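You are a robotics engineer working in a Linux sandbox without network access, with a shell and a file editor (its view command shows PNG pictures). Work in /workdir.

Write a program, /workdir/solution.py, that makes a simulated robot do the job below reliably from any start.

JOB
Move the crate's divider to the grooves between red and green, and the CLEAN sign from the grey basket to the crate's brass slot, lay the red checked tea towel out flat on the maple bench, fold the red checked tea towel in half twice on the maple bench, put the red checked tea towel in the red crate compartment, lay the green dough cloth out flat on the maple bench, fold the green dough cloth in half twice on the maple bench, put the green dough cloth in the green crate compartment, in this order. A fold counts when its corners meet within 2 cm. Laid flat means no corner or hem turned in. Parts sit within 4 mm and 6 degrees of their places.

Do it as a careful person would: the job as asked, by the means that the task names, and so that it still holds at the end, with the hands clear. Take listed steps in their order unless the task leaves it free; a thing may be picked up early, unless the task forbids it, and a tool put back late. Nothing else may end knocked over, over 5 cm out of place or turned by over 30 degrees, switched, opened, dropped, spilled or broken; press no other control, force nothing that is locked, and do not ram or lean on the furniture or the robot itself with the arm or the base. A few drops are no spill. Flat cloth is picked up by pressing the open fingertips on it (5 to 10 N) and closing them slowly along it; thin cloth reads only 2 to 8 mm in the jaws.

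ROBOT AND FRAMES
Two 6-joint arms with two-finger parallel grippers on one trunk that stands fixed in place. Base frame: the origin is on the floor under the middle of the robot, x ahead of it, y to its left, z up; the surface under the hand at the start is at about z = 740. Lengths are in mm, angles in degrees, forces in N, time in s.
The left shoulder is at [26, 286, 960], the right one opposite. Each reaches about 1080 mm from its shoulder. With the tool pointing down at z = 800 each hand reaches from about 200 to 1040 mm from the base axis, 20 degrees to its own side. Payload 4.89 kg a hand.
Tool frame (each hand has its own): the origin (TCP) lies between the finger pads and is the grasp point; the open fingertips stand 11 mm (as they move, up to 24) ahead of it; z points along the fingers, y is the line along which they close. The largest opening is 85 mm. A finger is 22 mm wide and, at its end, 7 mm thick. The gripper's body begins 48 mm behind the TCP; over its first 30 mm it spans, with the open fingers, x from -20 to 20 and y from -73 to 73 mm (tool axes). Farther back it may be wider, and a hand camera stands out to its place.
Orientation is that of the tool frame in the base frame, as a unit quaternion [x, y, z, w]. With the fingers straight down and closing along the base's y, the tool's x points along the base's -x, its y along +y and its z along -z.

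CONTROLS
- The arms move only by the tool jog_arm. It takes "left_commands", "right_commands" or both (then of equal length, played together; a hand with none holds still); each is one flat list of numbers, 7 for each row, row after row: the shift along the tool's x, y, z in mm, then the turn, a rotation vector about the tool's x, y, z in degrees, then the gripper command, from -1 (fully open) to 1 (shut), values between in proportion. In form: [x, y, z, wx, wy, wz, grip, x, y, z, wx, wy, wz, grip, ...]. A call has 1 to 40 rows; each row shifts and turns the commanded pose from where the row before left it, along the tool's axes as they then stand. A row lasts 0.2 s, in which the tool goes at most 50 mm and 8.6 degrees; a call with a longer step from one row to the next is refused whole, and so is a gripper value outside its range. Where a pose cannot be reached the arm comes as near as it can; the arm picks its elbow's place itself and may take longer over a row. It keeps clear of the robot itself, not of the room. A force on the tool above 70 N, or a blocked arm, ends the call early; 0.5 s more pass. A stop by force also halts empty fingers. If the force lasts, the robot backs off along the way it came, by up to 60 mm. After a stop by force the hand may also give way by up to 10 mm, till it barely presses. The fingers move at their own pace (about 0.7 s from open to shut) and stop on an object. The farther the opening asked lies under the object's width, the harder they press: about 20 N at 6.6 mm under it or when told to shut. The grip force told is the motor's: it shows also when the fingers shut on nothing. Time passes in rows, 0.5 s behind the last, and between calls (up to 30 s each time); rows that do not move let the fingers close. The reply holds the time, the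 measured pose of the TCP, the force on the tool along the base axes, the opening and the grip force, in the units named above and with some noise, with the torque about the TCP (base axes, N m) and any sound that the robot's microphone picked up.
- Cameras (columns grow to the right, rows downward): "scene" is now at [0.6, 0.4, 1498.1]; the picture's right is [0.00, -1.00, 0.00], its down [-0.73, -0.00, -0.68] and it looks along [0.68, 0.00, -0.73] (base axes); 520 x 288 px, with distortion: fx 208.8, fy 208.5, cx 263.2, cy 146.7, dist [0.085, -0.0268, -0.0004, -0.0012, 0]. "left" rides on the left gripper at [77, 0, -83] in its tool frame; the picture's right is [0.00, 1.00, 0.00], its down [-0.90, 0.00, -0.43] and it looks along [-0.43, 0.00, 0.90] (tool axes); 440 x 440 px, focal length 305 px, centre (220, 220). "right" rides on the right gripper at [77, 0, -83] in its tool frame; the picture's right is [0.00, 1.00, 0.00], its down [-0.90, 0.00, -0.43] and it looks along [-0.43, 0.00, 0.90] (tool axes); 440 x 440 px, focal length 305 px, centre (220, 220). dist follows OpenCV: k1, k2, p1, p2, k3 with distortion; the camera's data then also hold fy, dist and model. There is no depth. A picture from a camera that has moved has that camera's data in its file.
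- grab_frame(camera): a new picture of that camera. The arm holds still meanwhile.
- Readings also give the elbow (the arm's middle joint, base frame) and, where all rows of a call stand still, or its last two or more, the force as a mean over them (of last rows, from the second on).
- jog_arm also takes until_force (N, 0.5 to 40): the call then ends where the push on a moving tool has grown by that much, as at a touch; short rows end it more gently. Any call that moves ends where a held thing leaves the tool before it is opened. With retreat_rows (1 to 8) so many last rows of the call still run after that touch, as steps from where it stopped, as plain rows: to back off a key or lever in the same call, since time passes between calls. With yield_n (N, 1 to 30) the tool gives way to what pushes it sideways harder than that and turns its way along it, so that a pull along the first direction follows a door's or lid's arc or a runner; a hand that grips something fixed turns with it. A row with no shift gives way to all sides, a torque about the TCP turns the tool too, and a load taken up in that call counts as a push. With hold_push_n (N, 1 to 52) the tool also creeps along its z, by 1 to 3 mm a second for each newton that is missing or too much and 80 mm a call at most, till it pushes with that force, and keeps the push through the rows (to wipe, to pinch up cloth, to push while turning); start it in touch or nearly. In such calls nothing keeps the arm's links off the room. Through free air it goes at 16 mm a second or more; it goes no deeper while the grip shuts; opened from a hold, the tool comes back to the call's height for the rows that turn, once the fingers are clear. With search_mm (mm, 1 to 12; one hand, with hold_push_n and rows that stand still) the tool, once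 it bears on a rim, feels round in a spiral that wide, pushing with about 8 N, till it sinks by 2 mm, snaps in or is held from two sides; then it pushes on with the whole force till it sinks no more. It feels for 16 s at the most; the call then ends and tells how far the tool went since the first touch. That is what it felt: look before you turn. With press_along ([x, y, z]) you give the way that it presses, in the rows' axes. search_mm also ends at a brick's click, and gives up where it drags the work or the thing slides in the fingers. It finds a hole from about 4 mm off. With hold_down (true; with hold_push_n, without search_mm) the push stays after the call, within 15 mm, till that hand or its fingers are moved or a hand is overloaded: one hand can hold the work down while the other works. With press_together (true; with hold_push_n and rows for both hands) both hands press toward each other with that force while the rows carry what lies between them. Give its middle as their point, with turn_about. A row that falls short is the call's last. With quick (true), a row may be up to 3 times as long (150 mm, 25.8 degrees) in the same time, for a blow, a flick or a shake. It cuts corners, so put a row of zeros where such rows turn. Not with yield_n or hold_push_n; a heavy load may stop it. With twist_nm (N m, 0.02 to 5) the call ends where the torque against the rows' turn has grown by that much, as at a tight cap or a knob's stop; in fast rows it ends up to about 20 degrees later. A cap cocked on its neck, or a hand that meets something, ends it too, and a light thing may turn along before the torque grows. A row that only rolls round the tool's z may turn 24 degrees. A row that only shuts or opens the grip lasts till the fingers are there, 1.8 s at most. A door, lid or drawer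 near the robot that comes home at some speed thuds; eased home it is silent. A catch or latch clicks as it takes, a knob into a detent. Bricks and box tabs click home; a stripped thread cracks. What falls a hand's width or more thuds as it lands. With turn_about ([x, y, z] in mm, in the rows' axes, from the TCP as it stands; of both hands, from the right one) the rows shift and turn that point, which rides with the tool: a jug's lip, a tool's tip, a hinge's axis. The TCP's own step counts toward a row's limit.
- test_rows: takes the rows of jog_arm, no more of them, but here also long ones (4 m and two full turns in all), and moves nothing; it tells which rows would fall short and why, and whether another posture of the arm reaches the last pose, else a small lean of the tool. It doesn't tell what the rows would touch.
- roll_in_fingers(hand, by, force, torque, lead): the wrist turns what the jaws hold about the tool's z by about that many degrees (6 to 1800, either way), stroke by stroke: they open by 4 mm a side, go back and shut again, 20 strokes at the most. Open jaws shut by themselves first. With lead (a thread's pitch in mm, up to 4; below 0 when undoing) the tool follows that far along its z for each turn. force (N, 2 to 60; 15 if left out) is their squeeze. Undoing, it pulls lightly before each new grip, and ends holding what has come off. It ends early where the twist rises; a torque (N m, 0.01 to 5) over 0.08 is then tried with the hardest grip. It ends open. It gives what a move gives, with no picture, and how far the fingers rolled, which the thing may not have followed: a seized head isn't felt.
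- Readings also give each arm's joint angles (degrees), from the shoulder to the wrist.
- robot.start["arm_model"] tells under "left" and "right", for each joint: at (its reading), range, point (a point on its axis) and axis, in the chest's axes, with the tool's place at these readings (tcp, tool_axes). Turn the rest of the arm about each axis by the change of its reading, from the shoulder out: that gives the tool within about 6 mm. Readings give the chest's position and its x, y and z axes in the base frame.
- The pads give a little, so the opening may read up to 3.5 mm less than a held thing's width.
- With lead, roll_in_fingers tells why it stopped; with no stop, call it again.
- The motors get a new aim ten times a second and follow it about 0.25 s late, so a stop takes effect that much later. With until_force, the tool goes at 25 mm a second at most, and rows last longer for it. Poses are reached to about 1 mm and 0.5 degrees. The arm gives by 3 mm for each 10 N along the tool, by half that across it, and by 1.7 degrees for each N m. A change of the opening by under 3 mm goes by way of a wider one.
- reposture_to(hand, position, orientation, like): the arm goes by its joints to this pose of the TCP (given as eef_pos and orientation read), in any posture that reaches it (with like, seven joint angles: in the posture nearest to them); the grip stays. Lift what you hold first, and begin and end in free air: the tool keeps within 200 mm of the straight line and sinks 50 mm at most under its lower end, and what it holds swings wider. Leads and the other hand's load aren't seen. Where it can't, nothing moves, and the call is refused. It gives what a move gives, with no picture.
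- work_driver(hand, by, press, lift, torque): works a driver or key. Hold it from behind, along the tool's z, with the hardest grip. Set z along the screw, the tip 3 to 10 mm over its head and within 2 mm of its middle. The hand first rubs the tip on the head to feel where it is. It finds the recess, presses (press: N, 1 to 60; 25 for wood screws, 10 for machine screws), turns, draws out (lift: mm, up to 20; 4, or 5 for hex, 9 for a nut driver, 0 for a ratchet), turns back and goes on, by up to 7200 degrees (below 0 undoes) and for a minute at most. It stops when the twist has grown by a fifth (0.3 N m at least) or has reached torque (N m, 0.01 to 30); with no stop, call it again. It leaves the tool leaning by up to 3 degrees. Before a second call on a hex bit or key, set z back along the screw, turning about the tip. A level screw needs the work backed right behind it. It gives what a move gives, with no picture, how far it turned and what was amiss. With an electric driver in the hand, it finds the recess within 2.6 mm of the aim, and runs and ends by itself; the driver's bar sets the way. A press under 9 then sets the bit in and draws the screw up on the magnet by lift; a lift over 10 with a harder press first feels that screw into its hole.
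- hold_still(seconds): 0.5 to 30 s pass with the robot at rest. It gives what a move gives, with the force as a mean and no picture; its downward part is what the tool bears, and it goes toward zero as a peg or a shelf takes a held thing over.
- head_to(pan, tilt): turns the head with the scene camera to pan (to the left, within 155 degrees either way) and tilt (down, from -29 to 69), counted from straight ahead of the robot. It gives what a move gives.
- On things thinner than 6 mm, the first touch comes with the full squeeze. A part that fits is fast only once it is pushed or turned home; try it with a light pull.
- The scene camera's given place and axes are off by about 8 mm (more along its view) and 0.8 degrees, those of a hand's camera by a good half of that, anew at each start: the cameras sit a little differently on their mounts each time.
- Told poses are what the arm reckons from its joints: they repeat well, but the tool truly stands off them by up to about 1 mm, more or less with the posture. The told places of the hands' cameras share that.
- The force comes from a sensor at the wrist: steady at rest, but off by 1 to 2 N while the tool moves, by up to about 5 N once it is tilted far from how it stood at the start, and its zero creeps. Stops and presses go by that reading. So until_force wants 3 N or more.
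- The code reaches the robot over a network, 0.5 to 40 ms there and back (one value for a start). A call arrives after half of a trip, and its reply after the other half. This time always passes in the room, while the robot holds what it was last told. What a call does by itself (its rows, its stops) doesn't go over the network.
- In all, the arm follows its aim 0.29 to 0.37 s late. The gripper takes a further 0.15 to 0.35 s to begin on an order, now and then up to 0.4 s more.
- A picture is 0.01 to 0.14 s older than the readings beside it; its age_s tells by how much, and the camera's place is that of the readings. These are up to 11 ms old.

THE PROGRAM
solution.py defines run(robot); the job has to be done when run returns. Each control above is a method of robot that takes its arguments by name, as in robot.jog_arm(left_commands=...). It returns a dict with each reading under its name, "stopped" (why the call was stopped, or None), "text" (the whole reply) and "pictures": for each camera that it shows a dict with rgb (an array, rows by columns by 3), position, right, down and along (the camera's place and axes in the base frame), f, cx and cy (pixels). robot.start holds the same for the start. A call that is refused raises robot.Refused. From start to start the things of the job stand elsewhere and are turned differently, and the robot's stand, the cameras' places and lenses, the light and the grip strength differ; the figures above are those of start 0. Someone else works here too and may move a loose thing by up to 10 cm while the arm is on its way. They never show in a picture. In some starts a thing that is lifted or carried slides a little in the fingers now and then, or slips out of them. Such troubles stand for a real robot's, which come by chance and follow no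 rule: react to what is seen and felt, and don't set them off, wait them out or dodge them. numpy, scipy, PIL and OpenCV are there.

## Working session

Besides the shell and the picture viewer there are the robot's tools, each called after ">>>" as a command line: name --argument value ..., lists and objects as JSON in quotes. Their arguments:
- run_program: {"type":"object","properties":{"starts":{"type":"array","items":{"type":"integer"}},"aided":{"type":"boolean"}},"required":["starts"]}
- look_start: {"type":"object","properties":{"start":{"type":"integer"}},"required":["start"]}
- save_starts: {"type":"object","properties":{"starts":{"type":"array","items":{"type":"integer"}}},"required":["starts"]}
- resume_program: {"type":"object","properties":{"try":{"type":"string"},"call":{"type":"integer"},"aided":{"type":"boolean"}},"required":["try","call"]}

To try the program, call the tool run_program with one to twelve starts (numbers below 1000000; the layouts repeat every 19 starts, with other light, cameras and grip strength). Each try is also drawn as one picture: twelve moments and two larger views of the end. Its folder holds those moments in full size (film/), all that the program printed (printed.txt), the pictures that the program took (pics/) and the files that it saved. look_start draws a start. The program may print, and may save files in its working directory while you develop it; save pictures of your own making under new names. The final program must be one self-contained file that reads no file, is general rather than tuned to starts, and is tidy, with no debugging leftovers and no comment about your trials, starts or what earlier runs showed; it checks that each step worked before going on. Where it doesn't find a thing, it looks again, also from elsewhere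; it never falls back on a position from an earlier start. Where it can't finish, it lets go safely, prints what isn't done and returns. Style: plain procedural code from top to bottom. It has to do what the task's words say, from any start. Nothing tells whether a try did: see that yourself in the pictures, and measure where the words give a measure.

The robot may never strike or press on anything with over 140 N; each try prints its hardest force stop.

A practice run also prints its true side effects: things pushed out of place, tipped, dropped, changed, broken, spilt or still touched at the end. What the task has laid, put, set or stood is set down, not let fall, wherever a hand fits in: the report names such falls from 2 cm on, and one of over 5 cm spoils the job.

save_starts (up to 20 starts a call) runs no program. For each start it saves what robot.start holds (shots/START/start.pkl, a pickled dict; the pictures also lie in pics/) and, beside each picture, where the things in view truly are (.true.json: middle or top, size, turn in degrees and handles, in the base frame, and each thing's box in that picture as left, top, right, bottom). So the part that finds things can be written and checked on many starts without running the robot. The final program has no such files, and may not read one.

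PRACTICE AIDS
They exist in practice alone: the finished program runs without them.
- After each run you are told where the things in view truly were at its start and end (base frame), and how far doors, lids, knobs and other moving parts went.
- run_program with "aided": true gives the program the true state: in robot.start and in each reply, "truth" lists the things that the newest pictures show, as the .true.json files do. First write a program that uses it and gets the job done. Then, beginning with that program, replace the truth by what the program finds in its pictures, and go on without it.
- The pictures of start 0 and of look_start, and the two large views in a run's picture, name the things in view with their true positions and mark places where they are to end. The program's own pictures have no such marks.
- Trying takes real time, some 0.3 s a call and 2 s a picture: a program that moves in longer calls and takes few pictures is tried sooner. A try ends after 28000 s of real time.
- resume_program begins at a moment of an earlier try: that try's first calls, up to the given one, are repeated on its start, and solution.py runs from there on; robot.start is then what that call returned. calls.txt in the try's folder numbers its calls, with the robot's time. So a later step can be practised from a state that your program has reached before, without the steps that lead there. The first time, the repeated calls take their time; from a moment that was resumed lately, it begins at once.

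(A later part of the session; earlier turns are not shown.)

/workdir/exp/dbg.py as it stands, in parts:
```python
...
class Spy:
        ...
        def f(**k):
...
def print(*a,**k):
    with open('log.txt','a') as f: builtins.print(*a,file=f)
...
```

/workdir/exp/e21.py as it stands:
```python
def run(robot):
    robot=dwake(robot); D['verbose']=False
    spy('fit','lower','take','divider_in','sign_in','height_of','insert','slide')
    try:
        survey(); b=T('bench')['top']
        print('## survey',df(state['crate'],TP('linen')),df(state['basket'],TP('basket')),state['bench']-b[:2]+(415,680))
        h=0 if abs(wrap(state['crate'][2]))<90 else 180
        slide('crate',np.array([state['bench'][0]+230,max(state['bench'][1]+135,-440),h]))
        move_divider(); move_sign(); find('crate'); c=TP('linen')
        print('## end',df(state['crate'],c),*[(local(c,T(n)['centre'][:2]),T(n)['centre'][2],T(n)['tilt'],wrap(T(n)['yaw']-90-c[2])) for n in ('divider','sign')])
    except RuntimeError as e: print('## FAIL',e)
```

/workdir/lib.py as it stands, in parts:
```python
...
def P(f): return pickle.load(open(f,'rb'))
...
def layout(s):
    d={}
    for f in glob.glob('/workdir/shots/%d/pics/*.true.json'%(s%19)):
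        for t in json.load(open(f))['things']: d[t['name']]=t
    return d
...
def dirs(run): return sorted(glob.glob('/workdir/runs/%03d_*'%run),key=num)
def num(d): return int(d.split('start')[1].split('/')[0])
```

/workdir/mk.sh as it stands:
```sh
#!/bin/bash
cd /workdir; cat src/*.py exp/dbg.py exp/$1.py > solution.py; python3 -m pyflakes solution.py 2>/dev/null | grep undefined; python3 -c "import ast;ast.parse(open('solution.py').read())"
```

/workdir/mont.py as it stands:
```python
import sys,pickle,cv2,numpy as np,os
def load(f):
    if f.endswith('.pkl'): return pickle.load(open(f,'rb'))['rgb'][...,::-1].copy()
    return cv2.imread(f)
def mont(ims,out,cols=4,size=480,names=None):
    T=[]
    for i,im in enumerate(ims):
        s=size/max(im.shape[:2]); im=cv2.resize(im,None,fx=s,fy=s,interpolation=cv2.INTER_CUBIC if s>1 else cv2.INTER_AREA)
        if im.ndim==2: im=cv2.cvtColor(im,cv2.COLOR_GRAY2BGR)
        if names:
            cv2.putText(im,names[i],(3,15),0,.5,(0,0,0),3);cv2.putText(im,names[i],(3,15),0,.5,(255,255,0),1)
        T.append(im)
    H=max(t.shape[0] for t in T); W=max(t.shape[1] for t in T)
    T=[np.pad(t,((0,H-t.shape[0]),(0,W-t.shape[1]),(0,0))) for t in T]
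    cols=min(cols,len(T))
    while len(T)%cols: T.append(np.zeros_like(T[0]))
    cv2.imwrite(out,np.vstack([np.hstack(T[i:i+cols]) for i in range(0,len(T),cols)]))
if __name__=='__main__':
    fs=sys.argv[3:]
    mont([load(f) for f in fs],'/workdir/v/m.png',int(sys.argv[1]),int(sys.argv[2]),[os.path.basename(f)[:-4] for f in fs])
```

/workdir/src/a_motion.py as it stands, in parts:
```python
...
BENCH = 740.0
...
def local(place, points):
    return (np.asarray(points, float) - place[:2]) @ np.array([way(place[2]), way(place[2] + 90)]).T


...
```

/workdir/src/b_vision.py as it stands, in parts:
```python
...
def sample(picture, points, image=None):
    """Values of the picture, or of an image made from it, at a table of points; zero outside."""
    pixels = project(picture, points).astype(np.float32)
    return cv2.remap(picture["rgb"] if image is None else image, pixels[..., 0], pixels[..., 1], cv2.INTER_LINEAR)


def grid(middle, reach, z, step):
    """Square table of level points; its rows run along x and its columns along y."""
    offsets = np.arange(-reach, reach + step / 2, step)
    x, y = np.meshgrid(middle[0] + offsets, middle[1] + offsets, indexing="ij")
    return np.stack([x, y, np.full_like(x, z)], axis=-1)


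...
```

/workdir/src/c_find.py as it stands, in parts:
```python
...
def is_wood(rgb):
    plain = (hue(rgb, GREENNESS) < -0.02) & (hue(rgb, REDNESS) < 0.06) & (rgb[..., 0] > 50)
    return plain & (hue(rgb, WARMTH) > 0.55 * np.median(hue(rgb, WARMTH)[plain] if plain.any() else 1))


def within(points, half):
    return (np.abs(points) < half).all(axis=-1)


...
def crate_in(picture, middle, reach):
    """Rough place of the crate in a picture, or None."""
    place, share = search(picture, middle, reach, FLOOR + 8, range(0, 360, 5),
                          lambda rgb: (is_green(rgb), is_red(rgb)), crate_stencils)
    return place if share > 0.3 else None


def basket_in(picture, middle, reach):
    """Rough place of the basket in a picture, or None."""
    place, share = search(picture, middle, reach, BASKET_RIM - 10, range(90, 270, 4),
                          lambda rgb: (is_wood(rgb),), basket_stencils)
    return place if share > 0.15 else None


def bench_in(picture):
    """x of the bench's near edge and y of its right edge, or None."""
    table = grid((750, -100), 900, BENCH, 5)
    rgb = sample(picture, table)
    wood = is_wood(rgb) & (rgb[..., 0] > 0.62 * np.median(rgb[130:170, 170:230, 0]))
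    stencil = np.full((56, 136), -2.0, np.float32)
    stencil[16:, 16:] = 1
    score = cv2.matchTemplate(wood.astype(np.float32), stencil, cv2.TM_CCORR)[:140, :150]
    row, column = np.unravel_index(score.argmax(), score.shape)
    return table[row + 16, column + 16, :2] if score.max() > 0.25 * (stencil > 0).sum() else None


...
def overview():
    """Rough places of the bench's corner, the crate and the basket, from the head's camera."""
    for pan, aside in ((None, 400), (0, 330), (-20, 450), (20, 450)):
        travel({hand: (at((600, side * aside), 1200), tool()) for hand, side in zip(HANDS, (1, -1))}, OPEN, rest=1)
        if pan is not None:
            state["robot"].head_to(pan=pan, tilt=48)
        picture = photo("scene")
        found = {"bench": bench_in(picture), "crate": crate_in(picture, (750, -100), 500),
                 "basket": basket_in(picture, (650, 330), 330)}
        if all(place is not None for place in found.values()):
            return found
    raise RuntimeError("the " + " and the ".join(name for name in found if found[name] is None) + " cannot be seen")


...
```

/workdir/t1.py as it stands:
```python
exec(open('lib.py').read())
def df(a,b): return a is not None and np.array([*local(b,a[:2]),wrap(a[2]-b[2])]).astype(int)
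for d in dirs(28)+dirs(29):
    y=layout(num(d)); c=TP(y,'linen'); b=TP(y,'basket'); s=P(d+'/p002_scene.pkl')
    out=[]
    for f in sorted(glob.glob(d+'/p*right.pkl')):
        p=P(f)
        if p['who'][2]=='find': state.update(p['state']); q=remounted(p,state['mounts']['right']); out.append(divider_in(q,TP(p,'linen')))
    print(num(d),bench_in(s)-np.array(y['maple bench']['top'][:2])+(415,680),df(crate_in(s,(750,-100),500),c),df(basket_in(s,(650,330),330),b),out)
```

```bash
cd /workdir && cat exp/c1.py exp/c2.py exp/c3.py; cat exp/e22.py t2.py; ls runs | tail -30 | tr '\n' ' '; df -h /workdir | tail -1
```

```text
def C(n='towel'): return np.array(T(n)['own_corners'])
def near_yaw(y,want): return y if abs(wrap(y-want))<=90 else wrap(y+180)
def pinch2(g,w,z=740,steps=4,push=7,near=False):
    if near: move({h:[(at(p,815),R,w),(at(p,z+30),R,w)] for h,(p,R) in g.items()})
    else: move({h:[(at(pose(h)[0],max(pose(h)[0][2],870)),None,w),(at((pose(h)[0][:2]+p)/2,900),tool(-25 if h=='left' else 25),w),(at(p,860),R,w),(at(p,z+30),R,w)] for h,(p,R) in g.items()})
    rows=[[0.]*6+[grip_value(x)] for x in [w]*4+list(np.linspace(w,0,steps+1)[1:])+[0,0,0]]
    for h in g: state['width'][h]=0
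    play({h:rows for h in g},hold_push_n=push)
    print('pinched',[(opening(h),state['reply'][h+'_gripper_force'],pose(h)[0][2]) for h in g])
def report(tag,n='towel'):
    c=C(n); t=T(n)
    print('==',tag,'t=%.0f real=%.0f'%(state['reply']['clock'],time.time()-D['t0']),'open',t['lies_open'],'top',t['top_z'],c.astype(int).tolist(),'sides',[round(gap(c[i],c[i-3])) for i in range(4)],'diag',round(gap(c[0],c[2])),round(gap(c[1],c[3])))
def overview(n='towel',z=1130):
    move({h:[(at(pose(h)[0],860),None,None)] for h in HANDS},speed=150); snap('left'); snap('right')
    c=T(n)['centre']
    move({'left':[(at((500,300),1000),tool(0),None)],'right':[(at((c[0]+50,c[1]),z),tool(0,-25),85)]}); snap('right')
def from_basket(x=720):
    b=T('basket'); u=way(b['yaw']+90); v=across(u); o=np.array(b['centre'][:2]); a=heading(u)
    pl=o+u*40+v*90; pr=o+u*36-v*92
    pinch2({'left':(pl,tool(a-90)),'right':(pr,tool(a+90))},42,z=748,steps=8)
    y=-50
    def both(x,d,z): return {'left':[(at((x,y+d),z),tool(-90),None)],'right':[(at((x,y-d),z),tool(90),None)]}
    move({'left':[(at(pl,950),None,None),(at((600,330),1110),None,None)],'right':[(at(pr,950),None,None),(at((600,60),1110),None,None)]})
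    move(both(x,160,1110)); move(both(x,168,1050))
    for d in range(174,200,4):
        move(both(x,d,1050),speed=50,rest=0)
        if force('right')[1]-force('left')[1]>2: break
    move(both(x,d-4,1010)); move(both(x-250,d-4,785),speed=150)
    set_jaws({'left':40,'right':40},rest=0); overview(); report('first')
def grasps(cl,cr,inward,V):
    e=unit(cl-cr); g={}
    for h,c,s in (('left',cl,-e),('right',cr,e)):
        p=c+s*V['side']+inward*V['perp']
        close=unit(inward*np.cos(np.radians(V['ang']))+s*np.sin(np.radians(V['ang'])))
        yaw=heading(close)+90
        yaw=near_yaw(yaw,heading(s)) if abs(abs(wrap(yaw-heading(s)))-90)>20 and abs(heading(s))<135 else near_yaw(yaw,-30 if h=='left' else 30)
        g[h]=(p,tool(yaw))
    return g
def release(V,hs=HANDS):
    if V['press']:
        rows=[[0.]*6+[grip_value(x)] for x in [0]*4+list(np.linspace(0,V['w'],4)[1:])]
        for h in hs: state['width'][h]=V['w']
        play({h:rows for h in hs},hold_push_n=V['press'])
    else: set_jaws({h:V['w'] for h in hs},rest=1)
def fold(g,tg,V,zend=772):
    P={}
    for h in g:
        a,b=g[h][0],tg[h]; L=gap(a,b)
        P[h]=[(at(a+(b-a)*s,zend+L*z),None,None) for s,z in ((.07,.14),(.25,.33),(.5,.40),(.75,.31),(.93,.13),(1,.03),(1,0))]
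    move(P,speed=130)
def edge_grips(cl,cr,inw,w=38,off=9,lat=14):
    e=unit(cl-cr); g={}
    for h,c,s in (('left',cl,-e),('right',cr,e)):
        yaw=heading(s) if abs(heading(s))<135 else heading(-s)
        g[h]=(c+s*lat+inw*(off+w/2),tool(yaw))
    return g
def pinch3(g,inw,w,steps=5,push=7,z=740):
    move({h:[(at(pose(h)[0],max(pose(h)[0][2],850)),None,w),(at((pose(h)[0][:2]+p)/2,900),tool(-25 if h=='left' else 25),w),(at(p,850),R,w),(at(p,z+31),R,w)] for h,(p,R) in g.items()})
    rows={}
    for h in g:
        d=g[h][1].T@at(inw*(w-3)/2/steps,0); state['width'][h]=0
        rows[h]=[[0]*6+[grip_value(w)]]*4+[[*d,0,0,0,grip_value(x)] for x in np.linspace(w,0,steps+1)[1:]]+[[0]*6+[1]]*5
    play(rows,hold_push_n=push)
    print('pinched',[(opening(h),state['reply'][h+'_gripper_force'],float(pose(h)[0][2])) for h in g])
def drag(P,z=740,push=2):
    move({h:[(at(pose(h)[0],max(pose(h)[0][2],815)),None,None),(at(p,815),None,0),(at(p,z+29),None,0)] for h,(p,d) in P.items()})
    play({h:[[0]*6+[1]]*4+[[*(pose(h)[1].T@at(d/4,0)),0,0,0,1]]*4 for h,(p,d) in P.items()},hold_push_n=push)
    move({h:[(at(pose(h)[0],830),None,None)] for h in P},speed=150)
def make_flat():
    from_basket(730)
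    c=C()[:,:2]; inw=across(unit(c[0]-c[3])); g=edge_grips(c[0],c[3],inw); pinch3(g,inw,38)
    d=gap(g['left'][0],g['right'][0])/2
    def both(*pts): return {h:[(at((x,-55+s*d),z),tool(-90*s),None) for x,z in pts] for h,s in (('left',1),('right',-1))}
    move(both((560,950),(470,1070)),speed=180)
    move(both((480,1020),(720,790),(750,775),(750,769)),speed=150)
    set_jaws({h:60 for h in HANDS},rest=0); overview(); report('flat')
def fold3(a,b,ta,tb,V,tag,z=740):
    w=V.get('w',38); inw=unit(ta+tb-a-b); g=edge_grips(a,b,inw,w); pinch3(g,inw,w,z=z,push=V.get('push',7)); report(tag+' pinched')
    t=edge_grips(ta,tb,-inw,w*2-2); P={}
    tl=V['tilt']; zend=z+24+V['h']
    for h in g:
        p,q=pose(h)[0][:2],t[h][0]; L=gap(p,q); P[h]=[]
        for s,zz,k in ((.1,.15,0),(.28,.33,0),(.5,.42,.3),(.72,.33,.7),(.9,.15,1),(1,0,1)):
            R=turn(at(across(inw)*tl*k,0))@g[h][1]
            P[h].append((at(p+(q-p)*s,z+V['h']+L*zz)-R[:,2]*24,R,None))
    move({h:P[h][:5] for h in P},speed=130); snap('left'); snap('right'); snap('scene')
    move({h:P[h][5:] for h in P},speed=80); report(tag+' held'); snap('left'); snap('right')
    if V['fwd']: move({h:[(pose(h)[0]+turn(at(across(inw)*tl,0))@at(inw*V['fwd'],0),None,V['open'])] for h in g},speed=70,rest=1)
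    else: set_jaws({h:V['open'] for h in g},rest=1)
    snap('left'); snap('right'); report(tag+' open')
    if V['sweep']: move({h:[(pose(h)[0]+at(inw*V['sweep'],0),None,None)] for h in g},speed=70)
    overview(z=1050); report(tag)
def pinch4(g,w,z=740,steps=5,push=7,shift=None):
    move({h:[(at(pose(h)[0],max(pose(h)[0][2],850)),None,w),(at((pose(h)[0][:2]+p)/2,900),tool(-25 if h=='left' else 25),w),(at(p,z)-R[:,2]*100,R,w),(at(p,z)-R[:,2]*33,R,w)] for h,(p,R) in g.items()})
    for k in range(4):
        rows={}
        for h in g:
            state['width'][h]=0; o=w if k==0 else opening(h); n=max(1,round(steps*max(opening(x) for x in g)/w))
            rows[h]=[[0]*6+[grip_value(o)]]*(4 if k==0 else 0)+[[0,0,0,0,0,0,grip_value(x)] for x in np.linspace(o,0,n+1)[1:]]+[[0]*6+[1]]*4
        if not play(rows,hold_push_n=push): break
    print('pinched',[(opening(h),state['reply'][h+'_gripper_force'],float(pose(h)[0][2])) for h in g])
def fold_mid(g,lay,L,V,tag,n='towel',z=740):
    pinch4(g,V.get('w',38),z=z,push=V.get('push',7)); snap('left'); report(tag+' pinched',n)
    def P(*pts):
        out={}
        for h,(p,R0) in g.items():
            out[h]=[]
            for s,zz,tl in pts:
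                R=turn(at(across(lay)*tl,0))@R0
                out[h].append((at(p+lay*s,740+zz)-R[:,2]*24,R,None))
        return out
    back=V.get('back',-L/2); t=V['tilt']
    move(P((0,L*.6,0),(back,L+10,0)),speed=130,rest=2); snap('scene'); report(tag+' hang',n)
    move(P((back+25,L-30,0),(back+L-10,30,t),(back+L+20,V['h'],t)),speed=120,rest=1); snap('left'); snap('right'); report(tag+' held',n)
    set_jaws({h:V['open'] for h in g},rest=1)
    move({h:[(pose(h)[0]-pose(h)[1][:,2]*50+at(lay*V.get('fwd',0),0),None,None),(at(pose(h)[0],860),g[h][1],None)] for h in g},speed=120)
    overview(n,z=1030); report(tag,n)
def squeeze(hs,w,steps,push,pre=4):
    for k in range(5):
        rows={}
        for h in hs:
            state['width'][h]=0; o=w if k==0 else opening(h); n=max(1,round(steps*max(opening(x) for x in hs)/w))
            rows[h]=[[0]*6+[grip_value(o)]]*(pre if k==0 else 0)+[[0,0,0,0,0,0,grip_value(x)] for x in np.linspace(o,0,n+1)[1:]]+[[0]*6+[1]]*3
        if not play(rows,hold_push_n=push): break
    return k
def path(g,lay,s0,*pts):
    return {h:[(at(p+lay*(s0+s),740+zz)-R[:,2]*24,R,None) for s,zz in pts] for h,(p,R) in g.items()}
def flat_and_fold1():
    from_basket(730)
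    c=C()[:,:2]; inw=across(unit(c[0]-c[3])); g=edge_grips(c[0],c[3],inw); pinch3(g,inw,38)
    d=gap(g['left'][0],g['right'][0])/2
    def both(*pts): return {h:[(at((x,-55+s*d),z),tool(-90*s),None) for x,z in pts] for h,s in (('left',1),('right',-1))}
    move(both((560,950),(470,1070)),speed=180)
    move(both((480,1020),(720,810),(755,795),(750,772)),speed=150)
    set_jaws({h:60 for h in HANDS},rest=0); overview(z=1080); report('flat')
    c=C()[:,:2]; a=(c[1]+c[2])/2; b=(c[0]+c[3])/2; e=unit(b-a); lay=across(e); L=209
    g={'left':(a+e*14,tool(heading(e))),'right':(b-e*14,tool(heading(e)))}; pinch4(g,38)
    move(path(g,lay,-.9*L,(L*.9,L*.6),(L*.5,L+10),(0,L+5)),speed=150,rest=2)
    move(path(g,lay,-.9*L,(25,L-30),(70,L-80),(80,L-45),(L+20,30),(L+40,14),(L+85,12)),speed=130)
    set_jaws({h:45 for h in g},rest=1); overview(z=1030); report('fold1')
def spread(n='towel'):
    c=C(n); return round(max(gap(a,b) for a in c for b in c))
def one_hand(edge,out,w,depth,L,tag,yaw=None,push=8,h='right'):
    p=edge-out*(depth-w/2); R=tool(near_yaw(heading(out)+90,20) if yaw is None else yaw); g={h:(p,R)}
    move({h:[(at(p,850),R,w),(at(p,780),R,w)]})
    squeeze([h],w,8,push); snap(h); report(tag+' pinched'); print('##',opening(h),state['reply'][h+'_gripper_force'],spread())
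    move(path(g,out,0,(-20,L*.45),(-L*.5,L*.85),(-L*.9,L+15)),speed=120,rest=2); snap(h); snap('left'); report(tag+' hang'); print('##',opening(h),spread())
    move(path(g,out,-.9*L,(25,L-40),(60,L-80),(L-30,30),(L,18)),speed=120); snap('left'); report(tag+' held')
    set_jaws({h:60},rest=1); move({h:[(at(pose(h)[0],860),None,None),(at(np.array(T('towel')['centre'][:2])+(50,0),960),tool(0,-25),85)]}); snap(h); report(tag); print('##',spread())
def gather(g,w0,w1,steps=6,push=7):
    for k in range(4):
        rows={}
        for h in g:
            state['width'][h]=w1; o=w0 if k==0 else opening(h); n=max(1,round(steps*(max(opening(x) for x in g)-w1)/(w0-w1)))
            rows[h]=[[0]*6+[grip_value(o)]]*(3 if k==0 else 0)+[[0,0,0,0,0,0,grip_value(x)] for x in np.linspace(o,w1,n+1)[1:]]+[[0]*6+[grip_value(w1)]]*2
        if not play(rows,hold_push_n=push): break
def tips(w): return np.interp(w,[0,30,50,70,85],[24.1,23.7,21,16.3,10.7])
def under(edge,d,R,depth,z,w):
    low=R[:,1]*(-1 if R[2,1]>0 else 1)
    return at(edge+d*depth,740+z)-low*w/2-R[:,2]*tips(w)
def clamp(h,edge,d,side,tilt=50,depth=18,w=34,z=9,look=None):
    R=tool(heading(d)+side*90,tilt,heading(d))
    move({h:[(at(pose(h)[0],815),None,None),(under(edge,d,R,-25,60,w),R,w),(under(edge,d,R,-14,z,w),R,w)]}); snap(h)
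    if look: snap(look)
    move({h:[(under(edge,d,R,depth,z,w),R,w)]},speed=60); snap(h)
    if look: snap(look)
    set_jaws({h:0},steps=3,rest=3); snap(h); print('## clamped',opening(h),state['reply'][h+'_gripper_force'])
    return R
def squeeze2(G,steps=6,push=7):
    """G: hand -> (w, total shift)"""
    for k in range(5):
        rows={}; n=max(1,round(steps*max(opening(h)/G[h][0] for h in G)))
        for h,(w,sh) in G.items():
            state['width'][h]=0; o=w if k==0 else opening(h); d=pose(h)[1].T@at(sh,0)*o/w/n
            rows[h]=[[0]*6+[grip_value(o)]]*(3 if k==0 else 0)+[[*d,0,0,0,grip_value(x)] for x in np.linspace(o,0,n+1)[1:]]+[[0]*6+[1]]*2
        if not play(rows,hold_push_n=push): break
    print('## squeezed',[(opening(h),state['reply'][h+'_gripper_force'],float(pose(h)[0][2])) for h in G])
def kite(p,out,w,L,tag,h='right'):
    R=tool(heading(-out)); g={h:(p,R)}
    move({h:[(at(p,850),R,w),(at(p,748+tips(w)),R,w)]}); snap(h)
    squeeze2({h:(w,out*.5)},10,5); snap(h); report(tag+' pinched')
    move(path(g,out,0,(-20,L*.45),(-L*.5,L*.85),(-L*.9,L+15)),speed=120,rest=2); snap(h); snap('left'); report(tag+' hang'); print('##',opening(h),spread())
    move(path(g,out,-.9*L,(25,L-40),(60,L-80),(L-30,30),(L,12)),speed=120); snap('left'); report(tag+' held')
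    move({h:[(pose(h)[0]+UP,None,60)]},rest=3); move({h:[(at(pose(h)[0],860),None,None),(at(np.array(T('towel')['centre'][:2])+(50,0),960),tool(0,-25),85)]}); snap(h); report(tag); print('##',spread())
def observer(h,target,head,dist=200,lean=70,zc=818):
    R=turn(UP*(head-90+25))@tool(0,lean,90); cam=at(np.array(target[:2])-way(head)*dist,zc)
    return cam-R@np.array([77,0,-83.]),R
def ramp(h,w0,w1,steps,push,pre=0,post=2):
    for k in range(5):
        o=w0 if k==0 else opening(h); n=max(1,round(steps*abs(o-w1)/abs(w0-w1))); state['width'][h]=w1
        ws=[o]*(pre if k==0 else 0)+list(np.linspace(o,w1,n+1)[1:])+[w1]*post
        if not play({h:[[.02*(-1)**i,0,0,0,0,0,grip_value(x)] for i,x in enumerate(ws)]},hold_push_n=push): break
def ramps(hs,w0,w1,steps,push,pre=0,post=2):
    for k in range(5):
        o={h:w0 if k==0 else opening(h) for h in hs}; n=max(1,round(steps*max(abs(x-w1) for x in o.values())/abs(w0-w1))); rows={}
        for h in hs:
            state['width'][h]=w1
            ws=[o[h]]*(pre if k==0 else 0)+list(np.linspace(o[h],w1,n+1)[1:])+[w1]*post
            rows[h]=[[.15*(-1)**i,0,0,0,0,0,grip_value(x)] for i,x in enumerate(ws)]
        if not play(rows,hold_push_n=push): break
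def tall(g,w2=62,mid=22,push=7,rate=4.5,look=None):
    move({h:[(at(p,830),R,85),(at(p,754+tips(85)),R,85)] for h,(p,R) in g.items()})
    if w2:
        ramps(g,85,mid,int((85-mid)/rate),push,pre=5)
        if look: snap(look)
        move({h:[(at(p,778),R,None),(at(p,779),R,w2),(at(p,778),R,w2),(at(p,779),R,w2),(at(p,750+tips(w2)),R,w2)] for h,(p,R) in g.items()})
        if look: snap(look)
    w=w2 or 85
    ramps(g,w,0,int(w/rate),push,pre=4,post=4)
    if look: snap(look)
    print('## tall',[(opening(h),state['reply'][h+'_gripper_force'],float(pose(h)[0][2])) for h in g])
def lpath(g,lay,s0,*pts):
    out={}
    for h,(p,R0) in g.items():
        out[h]=[]
        for s,zz,tl in pts:
            R=turn(at(across(lay)*tl,0))@R0
            out[h].append((at(p+lay*(s0+s),740+zz)-R[:,2]*24,R,None))
    return out
def top_look(h='right'):
    c=T('towel')['centre']; move({'left':[(at(pose('left')[0],900),None,None),(at((500,300),1000),tool(0),None)],h:[(at(pose(h)[0],900),None,None),(at((c[0]+50,c[1]),960),tool(0,-25),85)]}); snap(h)
def flat0():
    from_basket(730)
    c=C()[:,:2]; inw=across(unit(c[0]-c[3])); g=edge_grips(c[0],c[3],inw); pinch3(g,inw,38)
    d=gap(g['left'][0],g['right'][0])/2
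    def both(*pts): return {h:[(at((x,-55+s*d),z),tool(-90*s),None) for x,z in pts] for h,s in (('left',1),('right',-1))}
    move(both((560,950),(470,1070)),speed=180)
    move(both((480,1020),(720,810),(755,795),(750,772)),speed=150)
    set_jaws({h:60 for h in HANDS},rest=0); overview(z=1080); report('flat')
def fold1(H):
    c=C()[:,:2]; a=(c[1]+c[2])/2; b=(c[0]+c[3])/2; e=unit(b-a); lay=across(e); L=209
    g={'left':(a+e*14,tool(heading(e))),'right':(b-e*14,tool(heading(e)))}; pinch4(g,38)
    move(path(g,lay,-.9*L,(L*.9,L*.6),(L*.5,L+10),(0,L+5)),speed=150,rest=2)
    move(path(g,lay,-.9*L,(25,L-30),(70,L-80),(80,L-45),(L+30-H,H+10),(L+100-H,H),(L+100-H+(H-12)*.6,12)),speed=130)
    set_jaws({h:45 for h in g},rest=1); overview(z=1030); report('fold1')
def fold2(bias,t0,H,push=7,w2=62,ins=20):
    c=C()[:,:2]; a=c.mean(0); e=across(unit(c[0]+c[3]-c[1]-c[2])); lay=across(e); a=a-lay*bias; b=a+e*203; L=105
    g={'left':(b-e*16,tool(heading(-e))),'right':(a+e*ins,tool(heading(e)))}
    move({h:[(at((pose(h)[0][:2]+q)/2,930),tool(0),85),(at(q,880),R,None)] for h,(q,R) in g.items()})
    tall(g,w2,push=push); snap('right'); report('pinched'); print('## asym',round(2*((C()[:,:2].mean(0)-pose('right')[0][:2])@-lay),1))
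    move(lpath(g,lay,-L,(L,L*.5,0),(L*.5,L+20,t0/2),(0,L+20,t0)),speed=130,rest=2); print('##',opening('left'),opening('right'))
    move(lpath(g,lay,-L,(25,L-25,t0),(55,L-55,(t0+45)/2),(L+10,H+4,45),(L+60,H,45),(L+60+(H-18)*.4,18,45)),speed=110)
    move({h:[(pose(h)[0]+UP*8,None,30),(pose(h)[0]+UP*9,None,30),(pose(h)[0]+UP*10,None,30),(pose(h)[0]+UP*10-pose(h)[1][:,2]*30+at(lay*45,0),None,30),(at(pose(h)[0][:2]+lay*65,860),g[h][1],30)] for h in g},speed=100)
    top_look(); report('fold2'); print('## FOLD2',spread())
    return e,lay
def gfold(g,lay0,dest,rot,L,w1,w2,push,tag,t0=25,n='towel'):
    move({h:[(at((pose(h)[0][:2]+q)/2,930),tool(0),w1),(at(q,860),R,None),(at(q,754+tips(w1)),R,None)] for h,(q,R) in g.items()})
    if w2:
        ramps(g,w1,22,int((w1-22)/4.5),push,pre=7)
        move({h:[(at(p,778),R,None),(at(p,779),R,w2),(at(p,778),R,w2),(at(p,779),R,w2),(at(p,748+tips(w2)),R,w2)] for h,(p,R) in g.items()})
    w=w2 or w1; ramps(g,w,0,int(w/(4.5 if w2 else 6)),push,pre=6,post=4)
    m=np.mean([p for p,R in g.values()],0)
    def P(*pts):
        out={h:[] for h in g}
        for k,s,zz,tl in pts:
            Q=turn(UP*rot*k); lay=Q[:2,:2]@lay0
            for h,(p,R0) in g.items():
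                R=turn(at(across(lay)*tl,0))@Q@R0
                out[h].append((at(m+(dest-m)*k+Q[:2,:2]@(p-m)+lay*s,740+zz)-R[:,2]*24,R,None))
        return out
    S=-L-60; lay=turn(UP*rot)[:2,:2]@lay0
    move(P((0,0,L*.5,0),(0,0,L+20,0),(.5,S/2,L+25,t0/2),(1,S,L+20,t0)),speed=150,rest=2); print('##',opening('left'),opening('right'))
    move(P((1,S+25,L-25,t0),(1,S+55,L-55,(t0+45)/2),(1,-50,24,45),(1,0,18,45)),speed=120)
    move({h:[(pose(h)[0]+UP*8,None,30),(pose(h)[0]+UP*9,None,30),(pose(h)[0]+UP*10,None,30),(pose(h)[0]+UP*10-pose(h)[1][:,2]*30+at(lay*45,0),None,30),(at(pose(h)[0][:2]+lay*65,860),turn(UP*rot)@g[h][1],30)] for h in g},speed=100)
    top_look(); report(tag); return lay
def both_folds(b1=5,w1=70,b2=3,push=4):
    c=C()[:,:2]; a=(c[1]+c[2])/2; b=(c[0]+c[3])/2; e=unit(b-a); lay=-across(e)
    g={'left':(a+e*15-lay*b1,tool(heading(e))),'right':(b-e*15-lay*b1,tool(heading(e)))}
    gfold(g,lay,np.array([600,-130.]),-45,212-w1/2,w1,0,6,'fold1')
    c=C()[:,:2]; lay=unit(c[1]+c[2]-c[0]-c[3]); e=across(lay); a=c.mean(0)-lay*b2
    g={'left':(a+e*20,tool(heading(e))),'right':(a+e*187,tool(heading(-e)))}
    lay=gfold(g,lay,np.array([560,-60.]),45,105,85,62,push,'fold2'); print('## FOLD2',spread())
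    return across(lay),lay
def gfold2(g,lay0,dest,rot,L,two,push,tag,t0=25,t1=45,drag=60,stretch=0):
    w1=85 if two else 38
    move({h:[(at((pose(h)[0][:2]+q)/2,930),tool(0),w1),(at(q,860),R,None),(at(q,(754 if two else 748)+tips(w1)),R,None)] for h,(q,R) in g.items()})
    if two:
        ramps(g,85,22,14,push,pre=7)
        move({h:[(at(p,778),R,None),(at(p,779),R,two),(at(p,778),R,two),(at(p,779),R,two),(at(p,747+tips(two)),R,two)] for h,(p,R) in g.items()})
        ramps(g,two,0,int(two/4.5),push,pre=6,post=4)
    else: ramps(g,38,0,5,7,pre=4,post=4)
    m=np.mean([p for p,R in g.values()],0)
    def P(*pts):
        out={h:[] for h in g}
        for k,s,zz,tl in pts:
            Q=turn(UP*rot*k); lay=Q[:2,:2]@lay0
            for h,(p,R0) in g.items():
                R=turn(at(across(lay)*tl,0))@Q@R0
                out[h].append((at(m+(dest-m)*k+Q[:2,:2]@(p-m+unit(p-m)*stretch/2)+lay*s,740+zz)-R[:,2]*24,R,None))
        return out
    S=-L-drag; lay=turn(UP*rot)[:2,:2]@lay0; H=18 if two else 12
    move(P((0,0,L*.5,0),(0,0,L+20,0),(.5,S/2,L+25,t0/2),(1,S,L+15,t0)),speed=150,rest=4); print('##',opening('left'),opening('right'))
    move(P((1,S+25,L-25,t0),(1,S+55,L-55,(t0+t1)/2),(1,10-drag,H+8,t1),(1,30-drag,H,t1),(1,0,H,t1)),speed=120)
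    if t1: move({h:[(pose(h)[0]+UP*8,None,30),(pose(h)[0]+UP*9,None,30),(pose(h)[0]+UP*10,None,30),(pose(h)[0]+UP*10-pose(h)[1][:,2]*30+at(lay*45,0),None,30),(at(pose(h)[0][:2]+lay*65,860),turn(UP*rot)@g[h][1],30)] for h in g},speed=100)
    else: set_jaws({h:45 for h in g},rest=1)
    top_look(); report(tag); return lay
def packet():
    c=C()[:,:2].mean(0); q=np.array(T('towel')['corners'])[:,:2]; k=int(np.argmin([gap(c,x) for x in q]))
    a,b=sorted([q[k-1],q[k-3]],key=lambda x:gap(x,c)); ey=unit(b-q[k]+q[k-2]-a); ex=across(ey)*np.sign(across(ey)@(a-c))
    return c,ex,ey   # ex: C->M, ey: C->M13
def carry(edge,out,tw,off,L,tag,h='right',push=5):
    p=edge-out*(tw/2+off); R=tool(near_yaw(heading(out)+90,10)); g={h:(p,R)}; L=L-tw-off
    move({h:[(at(p,830),R,tw),(at(p,760+tips(tw)),R,tw)]})
    ramps(g,tw,0,int(tw/4),push,pre=8,post=4); snap(h); s=spread()
    move(path(g,out,-L,(L-20,L*.4),(L*.5,L),(0,L+40)),speed=120,rest=3); snap(h); print('##',opening(h),s,spread())
    move(path(g,out,-L,(25,L-10),(55,L-45),(L-5,40),(L+10,25),(L+5,12)),speed=110)
    move({h:[(pose(h)[0]+at(out*k*3,1),None,k*12) for k in range(1,6)]},rest=2)
    top_look(); report(tag); print('## MOVED',spread())
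def run(robot):
    robot=dwake(robot); D['verbose']=False
    h='right'; aim=list(pose(h))
    def go(p,R,n,rest=0,**o):
        sp=turn_between(aim[1],R); rows=[[*((aim[1]@turn(sp*k/n)).T@(np.array(p)-aim[0])/n),*(sp/n),-1] for k in range(n)]+[[0]*6+[-1]]*rest
        s=play({h:rows},**o); aim[:]=np.array(p,float),R
        print(p,n,rest,'err',pose(h)[0]-aim[0],np.round(turn_between(R,pose(h)[1]),2).tolist(),force(h),state['reply']['right_moment'],(s or '')[:30])
    go((600,-400,900),tool(90),12); go((600,-400,900),tool(90),1); go((600,-400,900),tool(90),4)
    go((600,-400,850),tool(90),3,1); go((600,-400,850),tool(90),2)
    for q in ((602,-400),(602,-398),(600,-402),(600.5,-402),(601,-402),(600,-400)): go((*q,850),tool(90),1,1); go((*q,850),tool(90),2)
    go((600,-400,800),tool(90),10,until_force=4); go((600,-400,760),tool(90),3,2)
    go((600,-400,745),tool(90),3,until_force=4); go((600,-400,745),tool(90),2); go((600,-400,755),tool(90),1,2)
    go((600,-400,755),tool(90),8,hold_push_n=7); go((600,-400,755),tool(90),2); go((600,-400,800),tool(90),2,3)
    go((800,-200,900),tool(0),12,2); go((800,-200,900),tool(0),3); go((400,-100,900),tool(0),12,2); go((400,-100,900),tool(0),3)
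exec(open('lib.py').read())
state['divider']=-167.5
ims=[]
for d in ('runs/028_start16','runs/028_start8'):
    y=layout(num(d)); c=TP(y,'linen')
    R=[P(d+'/p%03d_right.pkl'%i) for i in (5,8,11)]
    c2,m,sh=fit(R,c,crate_edges,True)
    for z in (746,790):
        p=remounted(R[0],m); U,V=np.meshgrid(np.arange(-230,230,.5),np.arange(-140,140,.5)); G=np.dstack([world(c2,np.dstack([U,V])),U*0+z])
        im=sample(p,G)[...,::-1].copy()
        for u in (-200,-150,-100,0,100,150,200): cv2.line(im,(2*u+460,0),(2*u+460,200),(255,255,0),1)
        for v in (-122,122): cv2.line(im,(0,2*v+280),(300,2*v+280),(255,255,0),1)
        ims.append(im); print(local(c2,p['position'][:2]))
mont(ims,'v/m.png',2,920)
028_start5 028_start6 028_start7 028_start8 028_start9 029_start20 029_start21 029_start22 029_start23 029_start25 029_start26 029_start28 029_start30 029_start31 029_start34 029_start35 029_start37 030_start19 031_start20 031_start21 031_start22 031_start23 031_start24 031_start27 031_start28 031_start29 031_start31 031_start32 031_start34 031_start37 /dev/vda        252G  4.6G   77G   6% /
```

```bash
cd /workdir && sed -i "s/'insert',/'feel_divider_in','feel_sign_in','hover',/" exp/e21.py && cat > t3.py <<'E'
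exec(open('lib.py').read())
ims=[];names=[]
for d in (dirs(28)+dirs(29)):
    y=layout(num(d)); s=P(d+'/p002_scene.pkl'); e=bench_in(s)-np.array(y['maple bench']['top'][:2])+(415,680)
    if abs(e).max()>60 and len(ims)<8:
        table = grid((750, -100), 900, BENCH, 5); rgb = sample(s, table)
        wood = is_wood(rgb) & (rgb[..., 0] > 0.62 * np.median(rgb[130:170, 170:230, 0]))
        ims+= [rgb[::-1,::-1,::-1].copy(), np.dstack([wood[::-1,::-1]*255]*3).astype(np.uint8)]; print(num(d),e)
mont(ims,'v/m.png',4,360)
E
python3 t3.py
```

```text
1 [-15. 295.]
3 [  5. 315.]
6 [-15. 320.]
8 [ -5. 315.]
```

View /workdir/v/m.png

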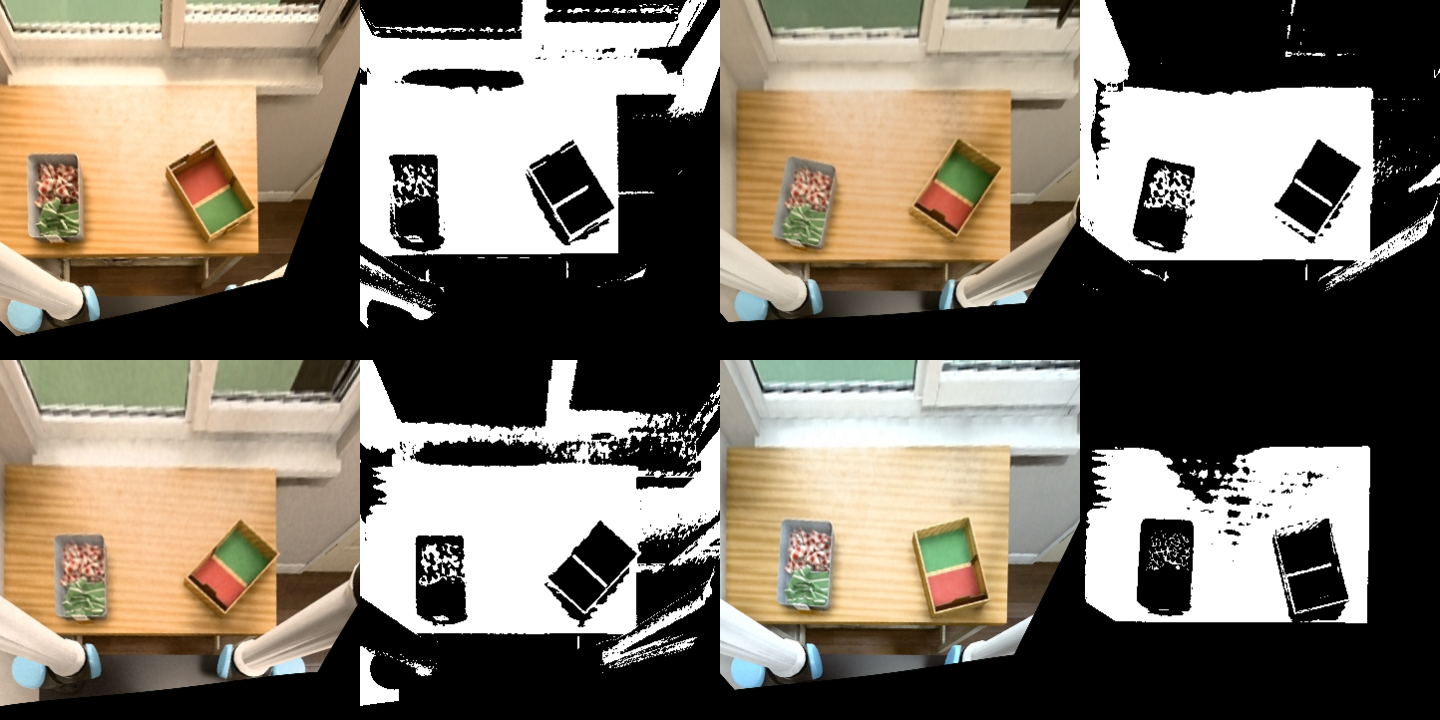

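```bash
cd /workdir && python3 - <<'E'
import re
s=open('src/c_find.py').read()
s=s.replace('def bench_in(picture):','def bench_in(picture, crate):')
s=s.replace('''    stencil = np.full((56, 136), -2.0, np.float32)''','''    wood |= within(local(crate, table[..., :2]), (215, 140))
    stencil = np.full((56, 136), -2.0, np.float32)''')
s=s.replace('''        found = {"bench": bench_in(picture), "crate": crate_in(picture, (750, -100), 500),
                 "basket": basket_in(picture, (650, 330), 330)}
''','''        found = {"crate": crate_in(picture, (750, -100), 500), "basket": basket_in(picture, (650, 330), 330)}
        found["bench"] = None if found["crate"] is None else bench_in(picture, found["crate"])
''')
open('src/c_find.py','w').write(s)
s=open('t1.py').read().replace('bench_in(s)','bench_in(s,crate_in(s,(750,-100),500))');open('t1.py','w').write(s)
E
python3 t1.py; ./mk.sh e21; cat exp/e21.py | head -3
```

```text
1 [-15.   0.] [ 9  3 -6] [  2 -25   1] []
2 [-10.  -5.] [ 11 -12  -2] [  4 -19  -1] []
3 [  5. -10.] [ 7  2 -1] [-19  -4   2] []
4 [-15. -10.] [-5 -1  0] [ -7 -21   0] []
5 [ 5. 10.] [18 -3  8] [-12 -14   0] []
6 [-10.  10.] [-24  -1  -3] [ 5 -7  1] []
7 [-15.  -5.] [-20  -9  -6] [-6  9  0] []
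8 [ -5. -45.] [  3 -38   0] [-33   8   1] []
9 [-5.  5.] [-12  -4   3] [-10   1   3] []
11 [-20. -25.] [-9 -1  9] [8 5 0] []
15 [-10. -15.] [ 5 -7 -5] [-3  0 -2] []
16 [-25.   0.] [17 -4  5] [ 15 -12   0] []
20 [-15.   0.] [ 4  6 -6] [-15 -37   1] []
21 [-20. -20.] [0 9 8] [11  3 -1] [-174.0, -174.0, -174.0, -174.0, -174.0]
22 [  0. -20.] [14 -7 -1] [-4 11  2] [-174.0, -174.0, 0, 0, 0]
23 [-15.   0.] [6 3 0] [-7  2  0] [-174.0, -174.0, None, None, None]
25 [-40. -10.] [-34 -26  -3] [47  9  1] [-174.0, -174.0, 0]
26 [0. 0.] [  0 -21  14] [-10  -2   0] [-174.0, -174.0, 0]
28 [-10. -10.] [ 0 -9  3] [-9 -4  3] [-174.0, -174.0, -174.0, -174.0, -174.0]
30 [-5. 15.] [ 9 -7  9] [-8 -3  0] [-174.0, -174.0, -174.0, 0]
31 [-10. -25.] [-20   7   1] [-3 10  1] [-174.0, -174.0, -174.0, -174.0, -174.0]
34 [-25.  -5.] [ -2 -17  -5] [ 7 -6  2] [-174.0, -174.0, -174.0, -174.0, -174.0, -174.0]
35 [-30. -10.] [17  7  5] [5 7 0] [-174.0, -174.0, 0]
37 [-10.   5.] [ -1 -10   6] [  0 -12   0] [-174.0, -174.0, 0, None, None]
def run(robot):
    robot=dwake(robot); D['verbose']=False
    spy('fit','lower','take','divider_in','sign_in','height_of','feel_divider_in','feel_sign_in','hover','slide')
```

```bash
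cd /workdir && cat >> exp/dbg.py <<'E'
import traceback
def guarded(f):
    def run(robot):
        try: f(robot)
        except Exception: print('## CRASH',traceback.format_exc()[-900:])
    return run
E
sed -i '1i @guarded' exp/e21.py && ./mk.sh e21 && echo ok
```

```text
ok
```

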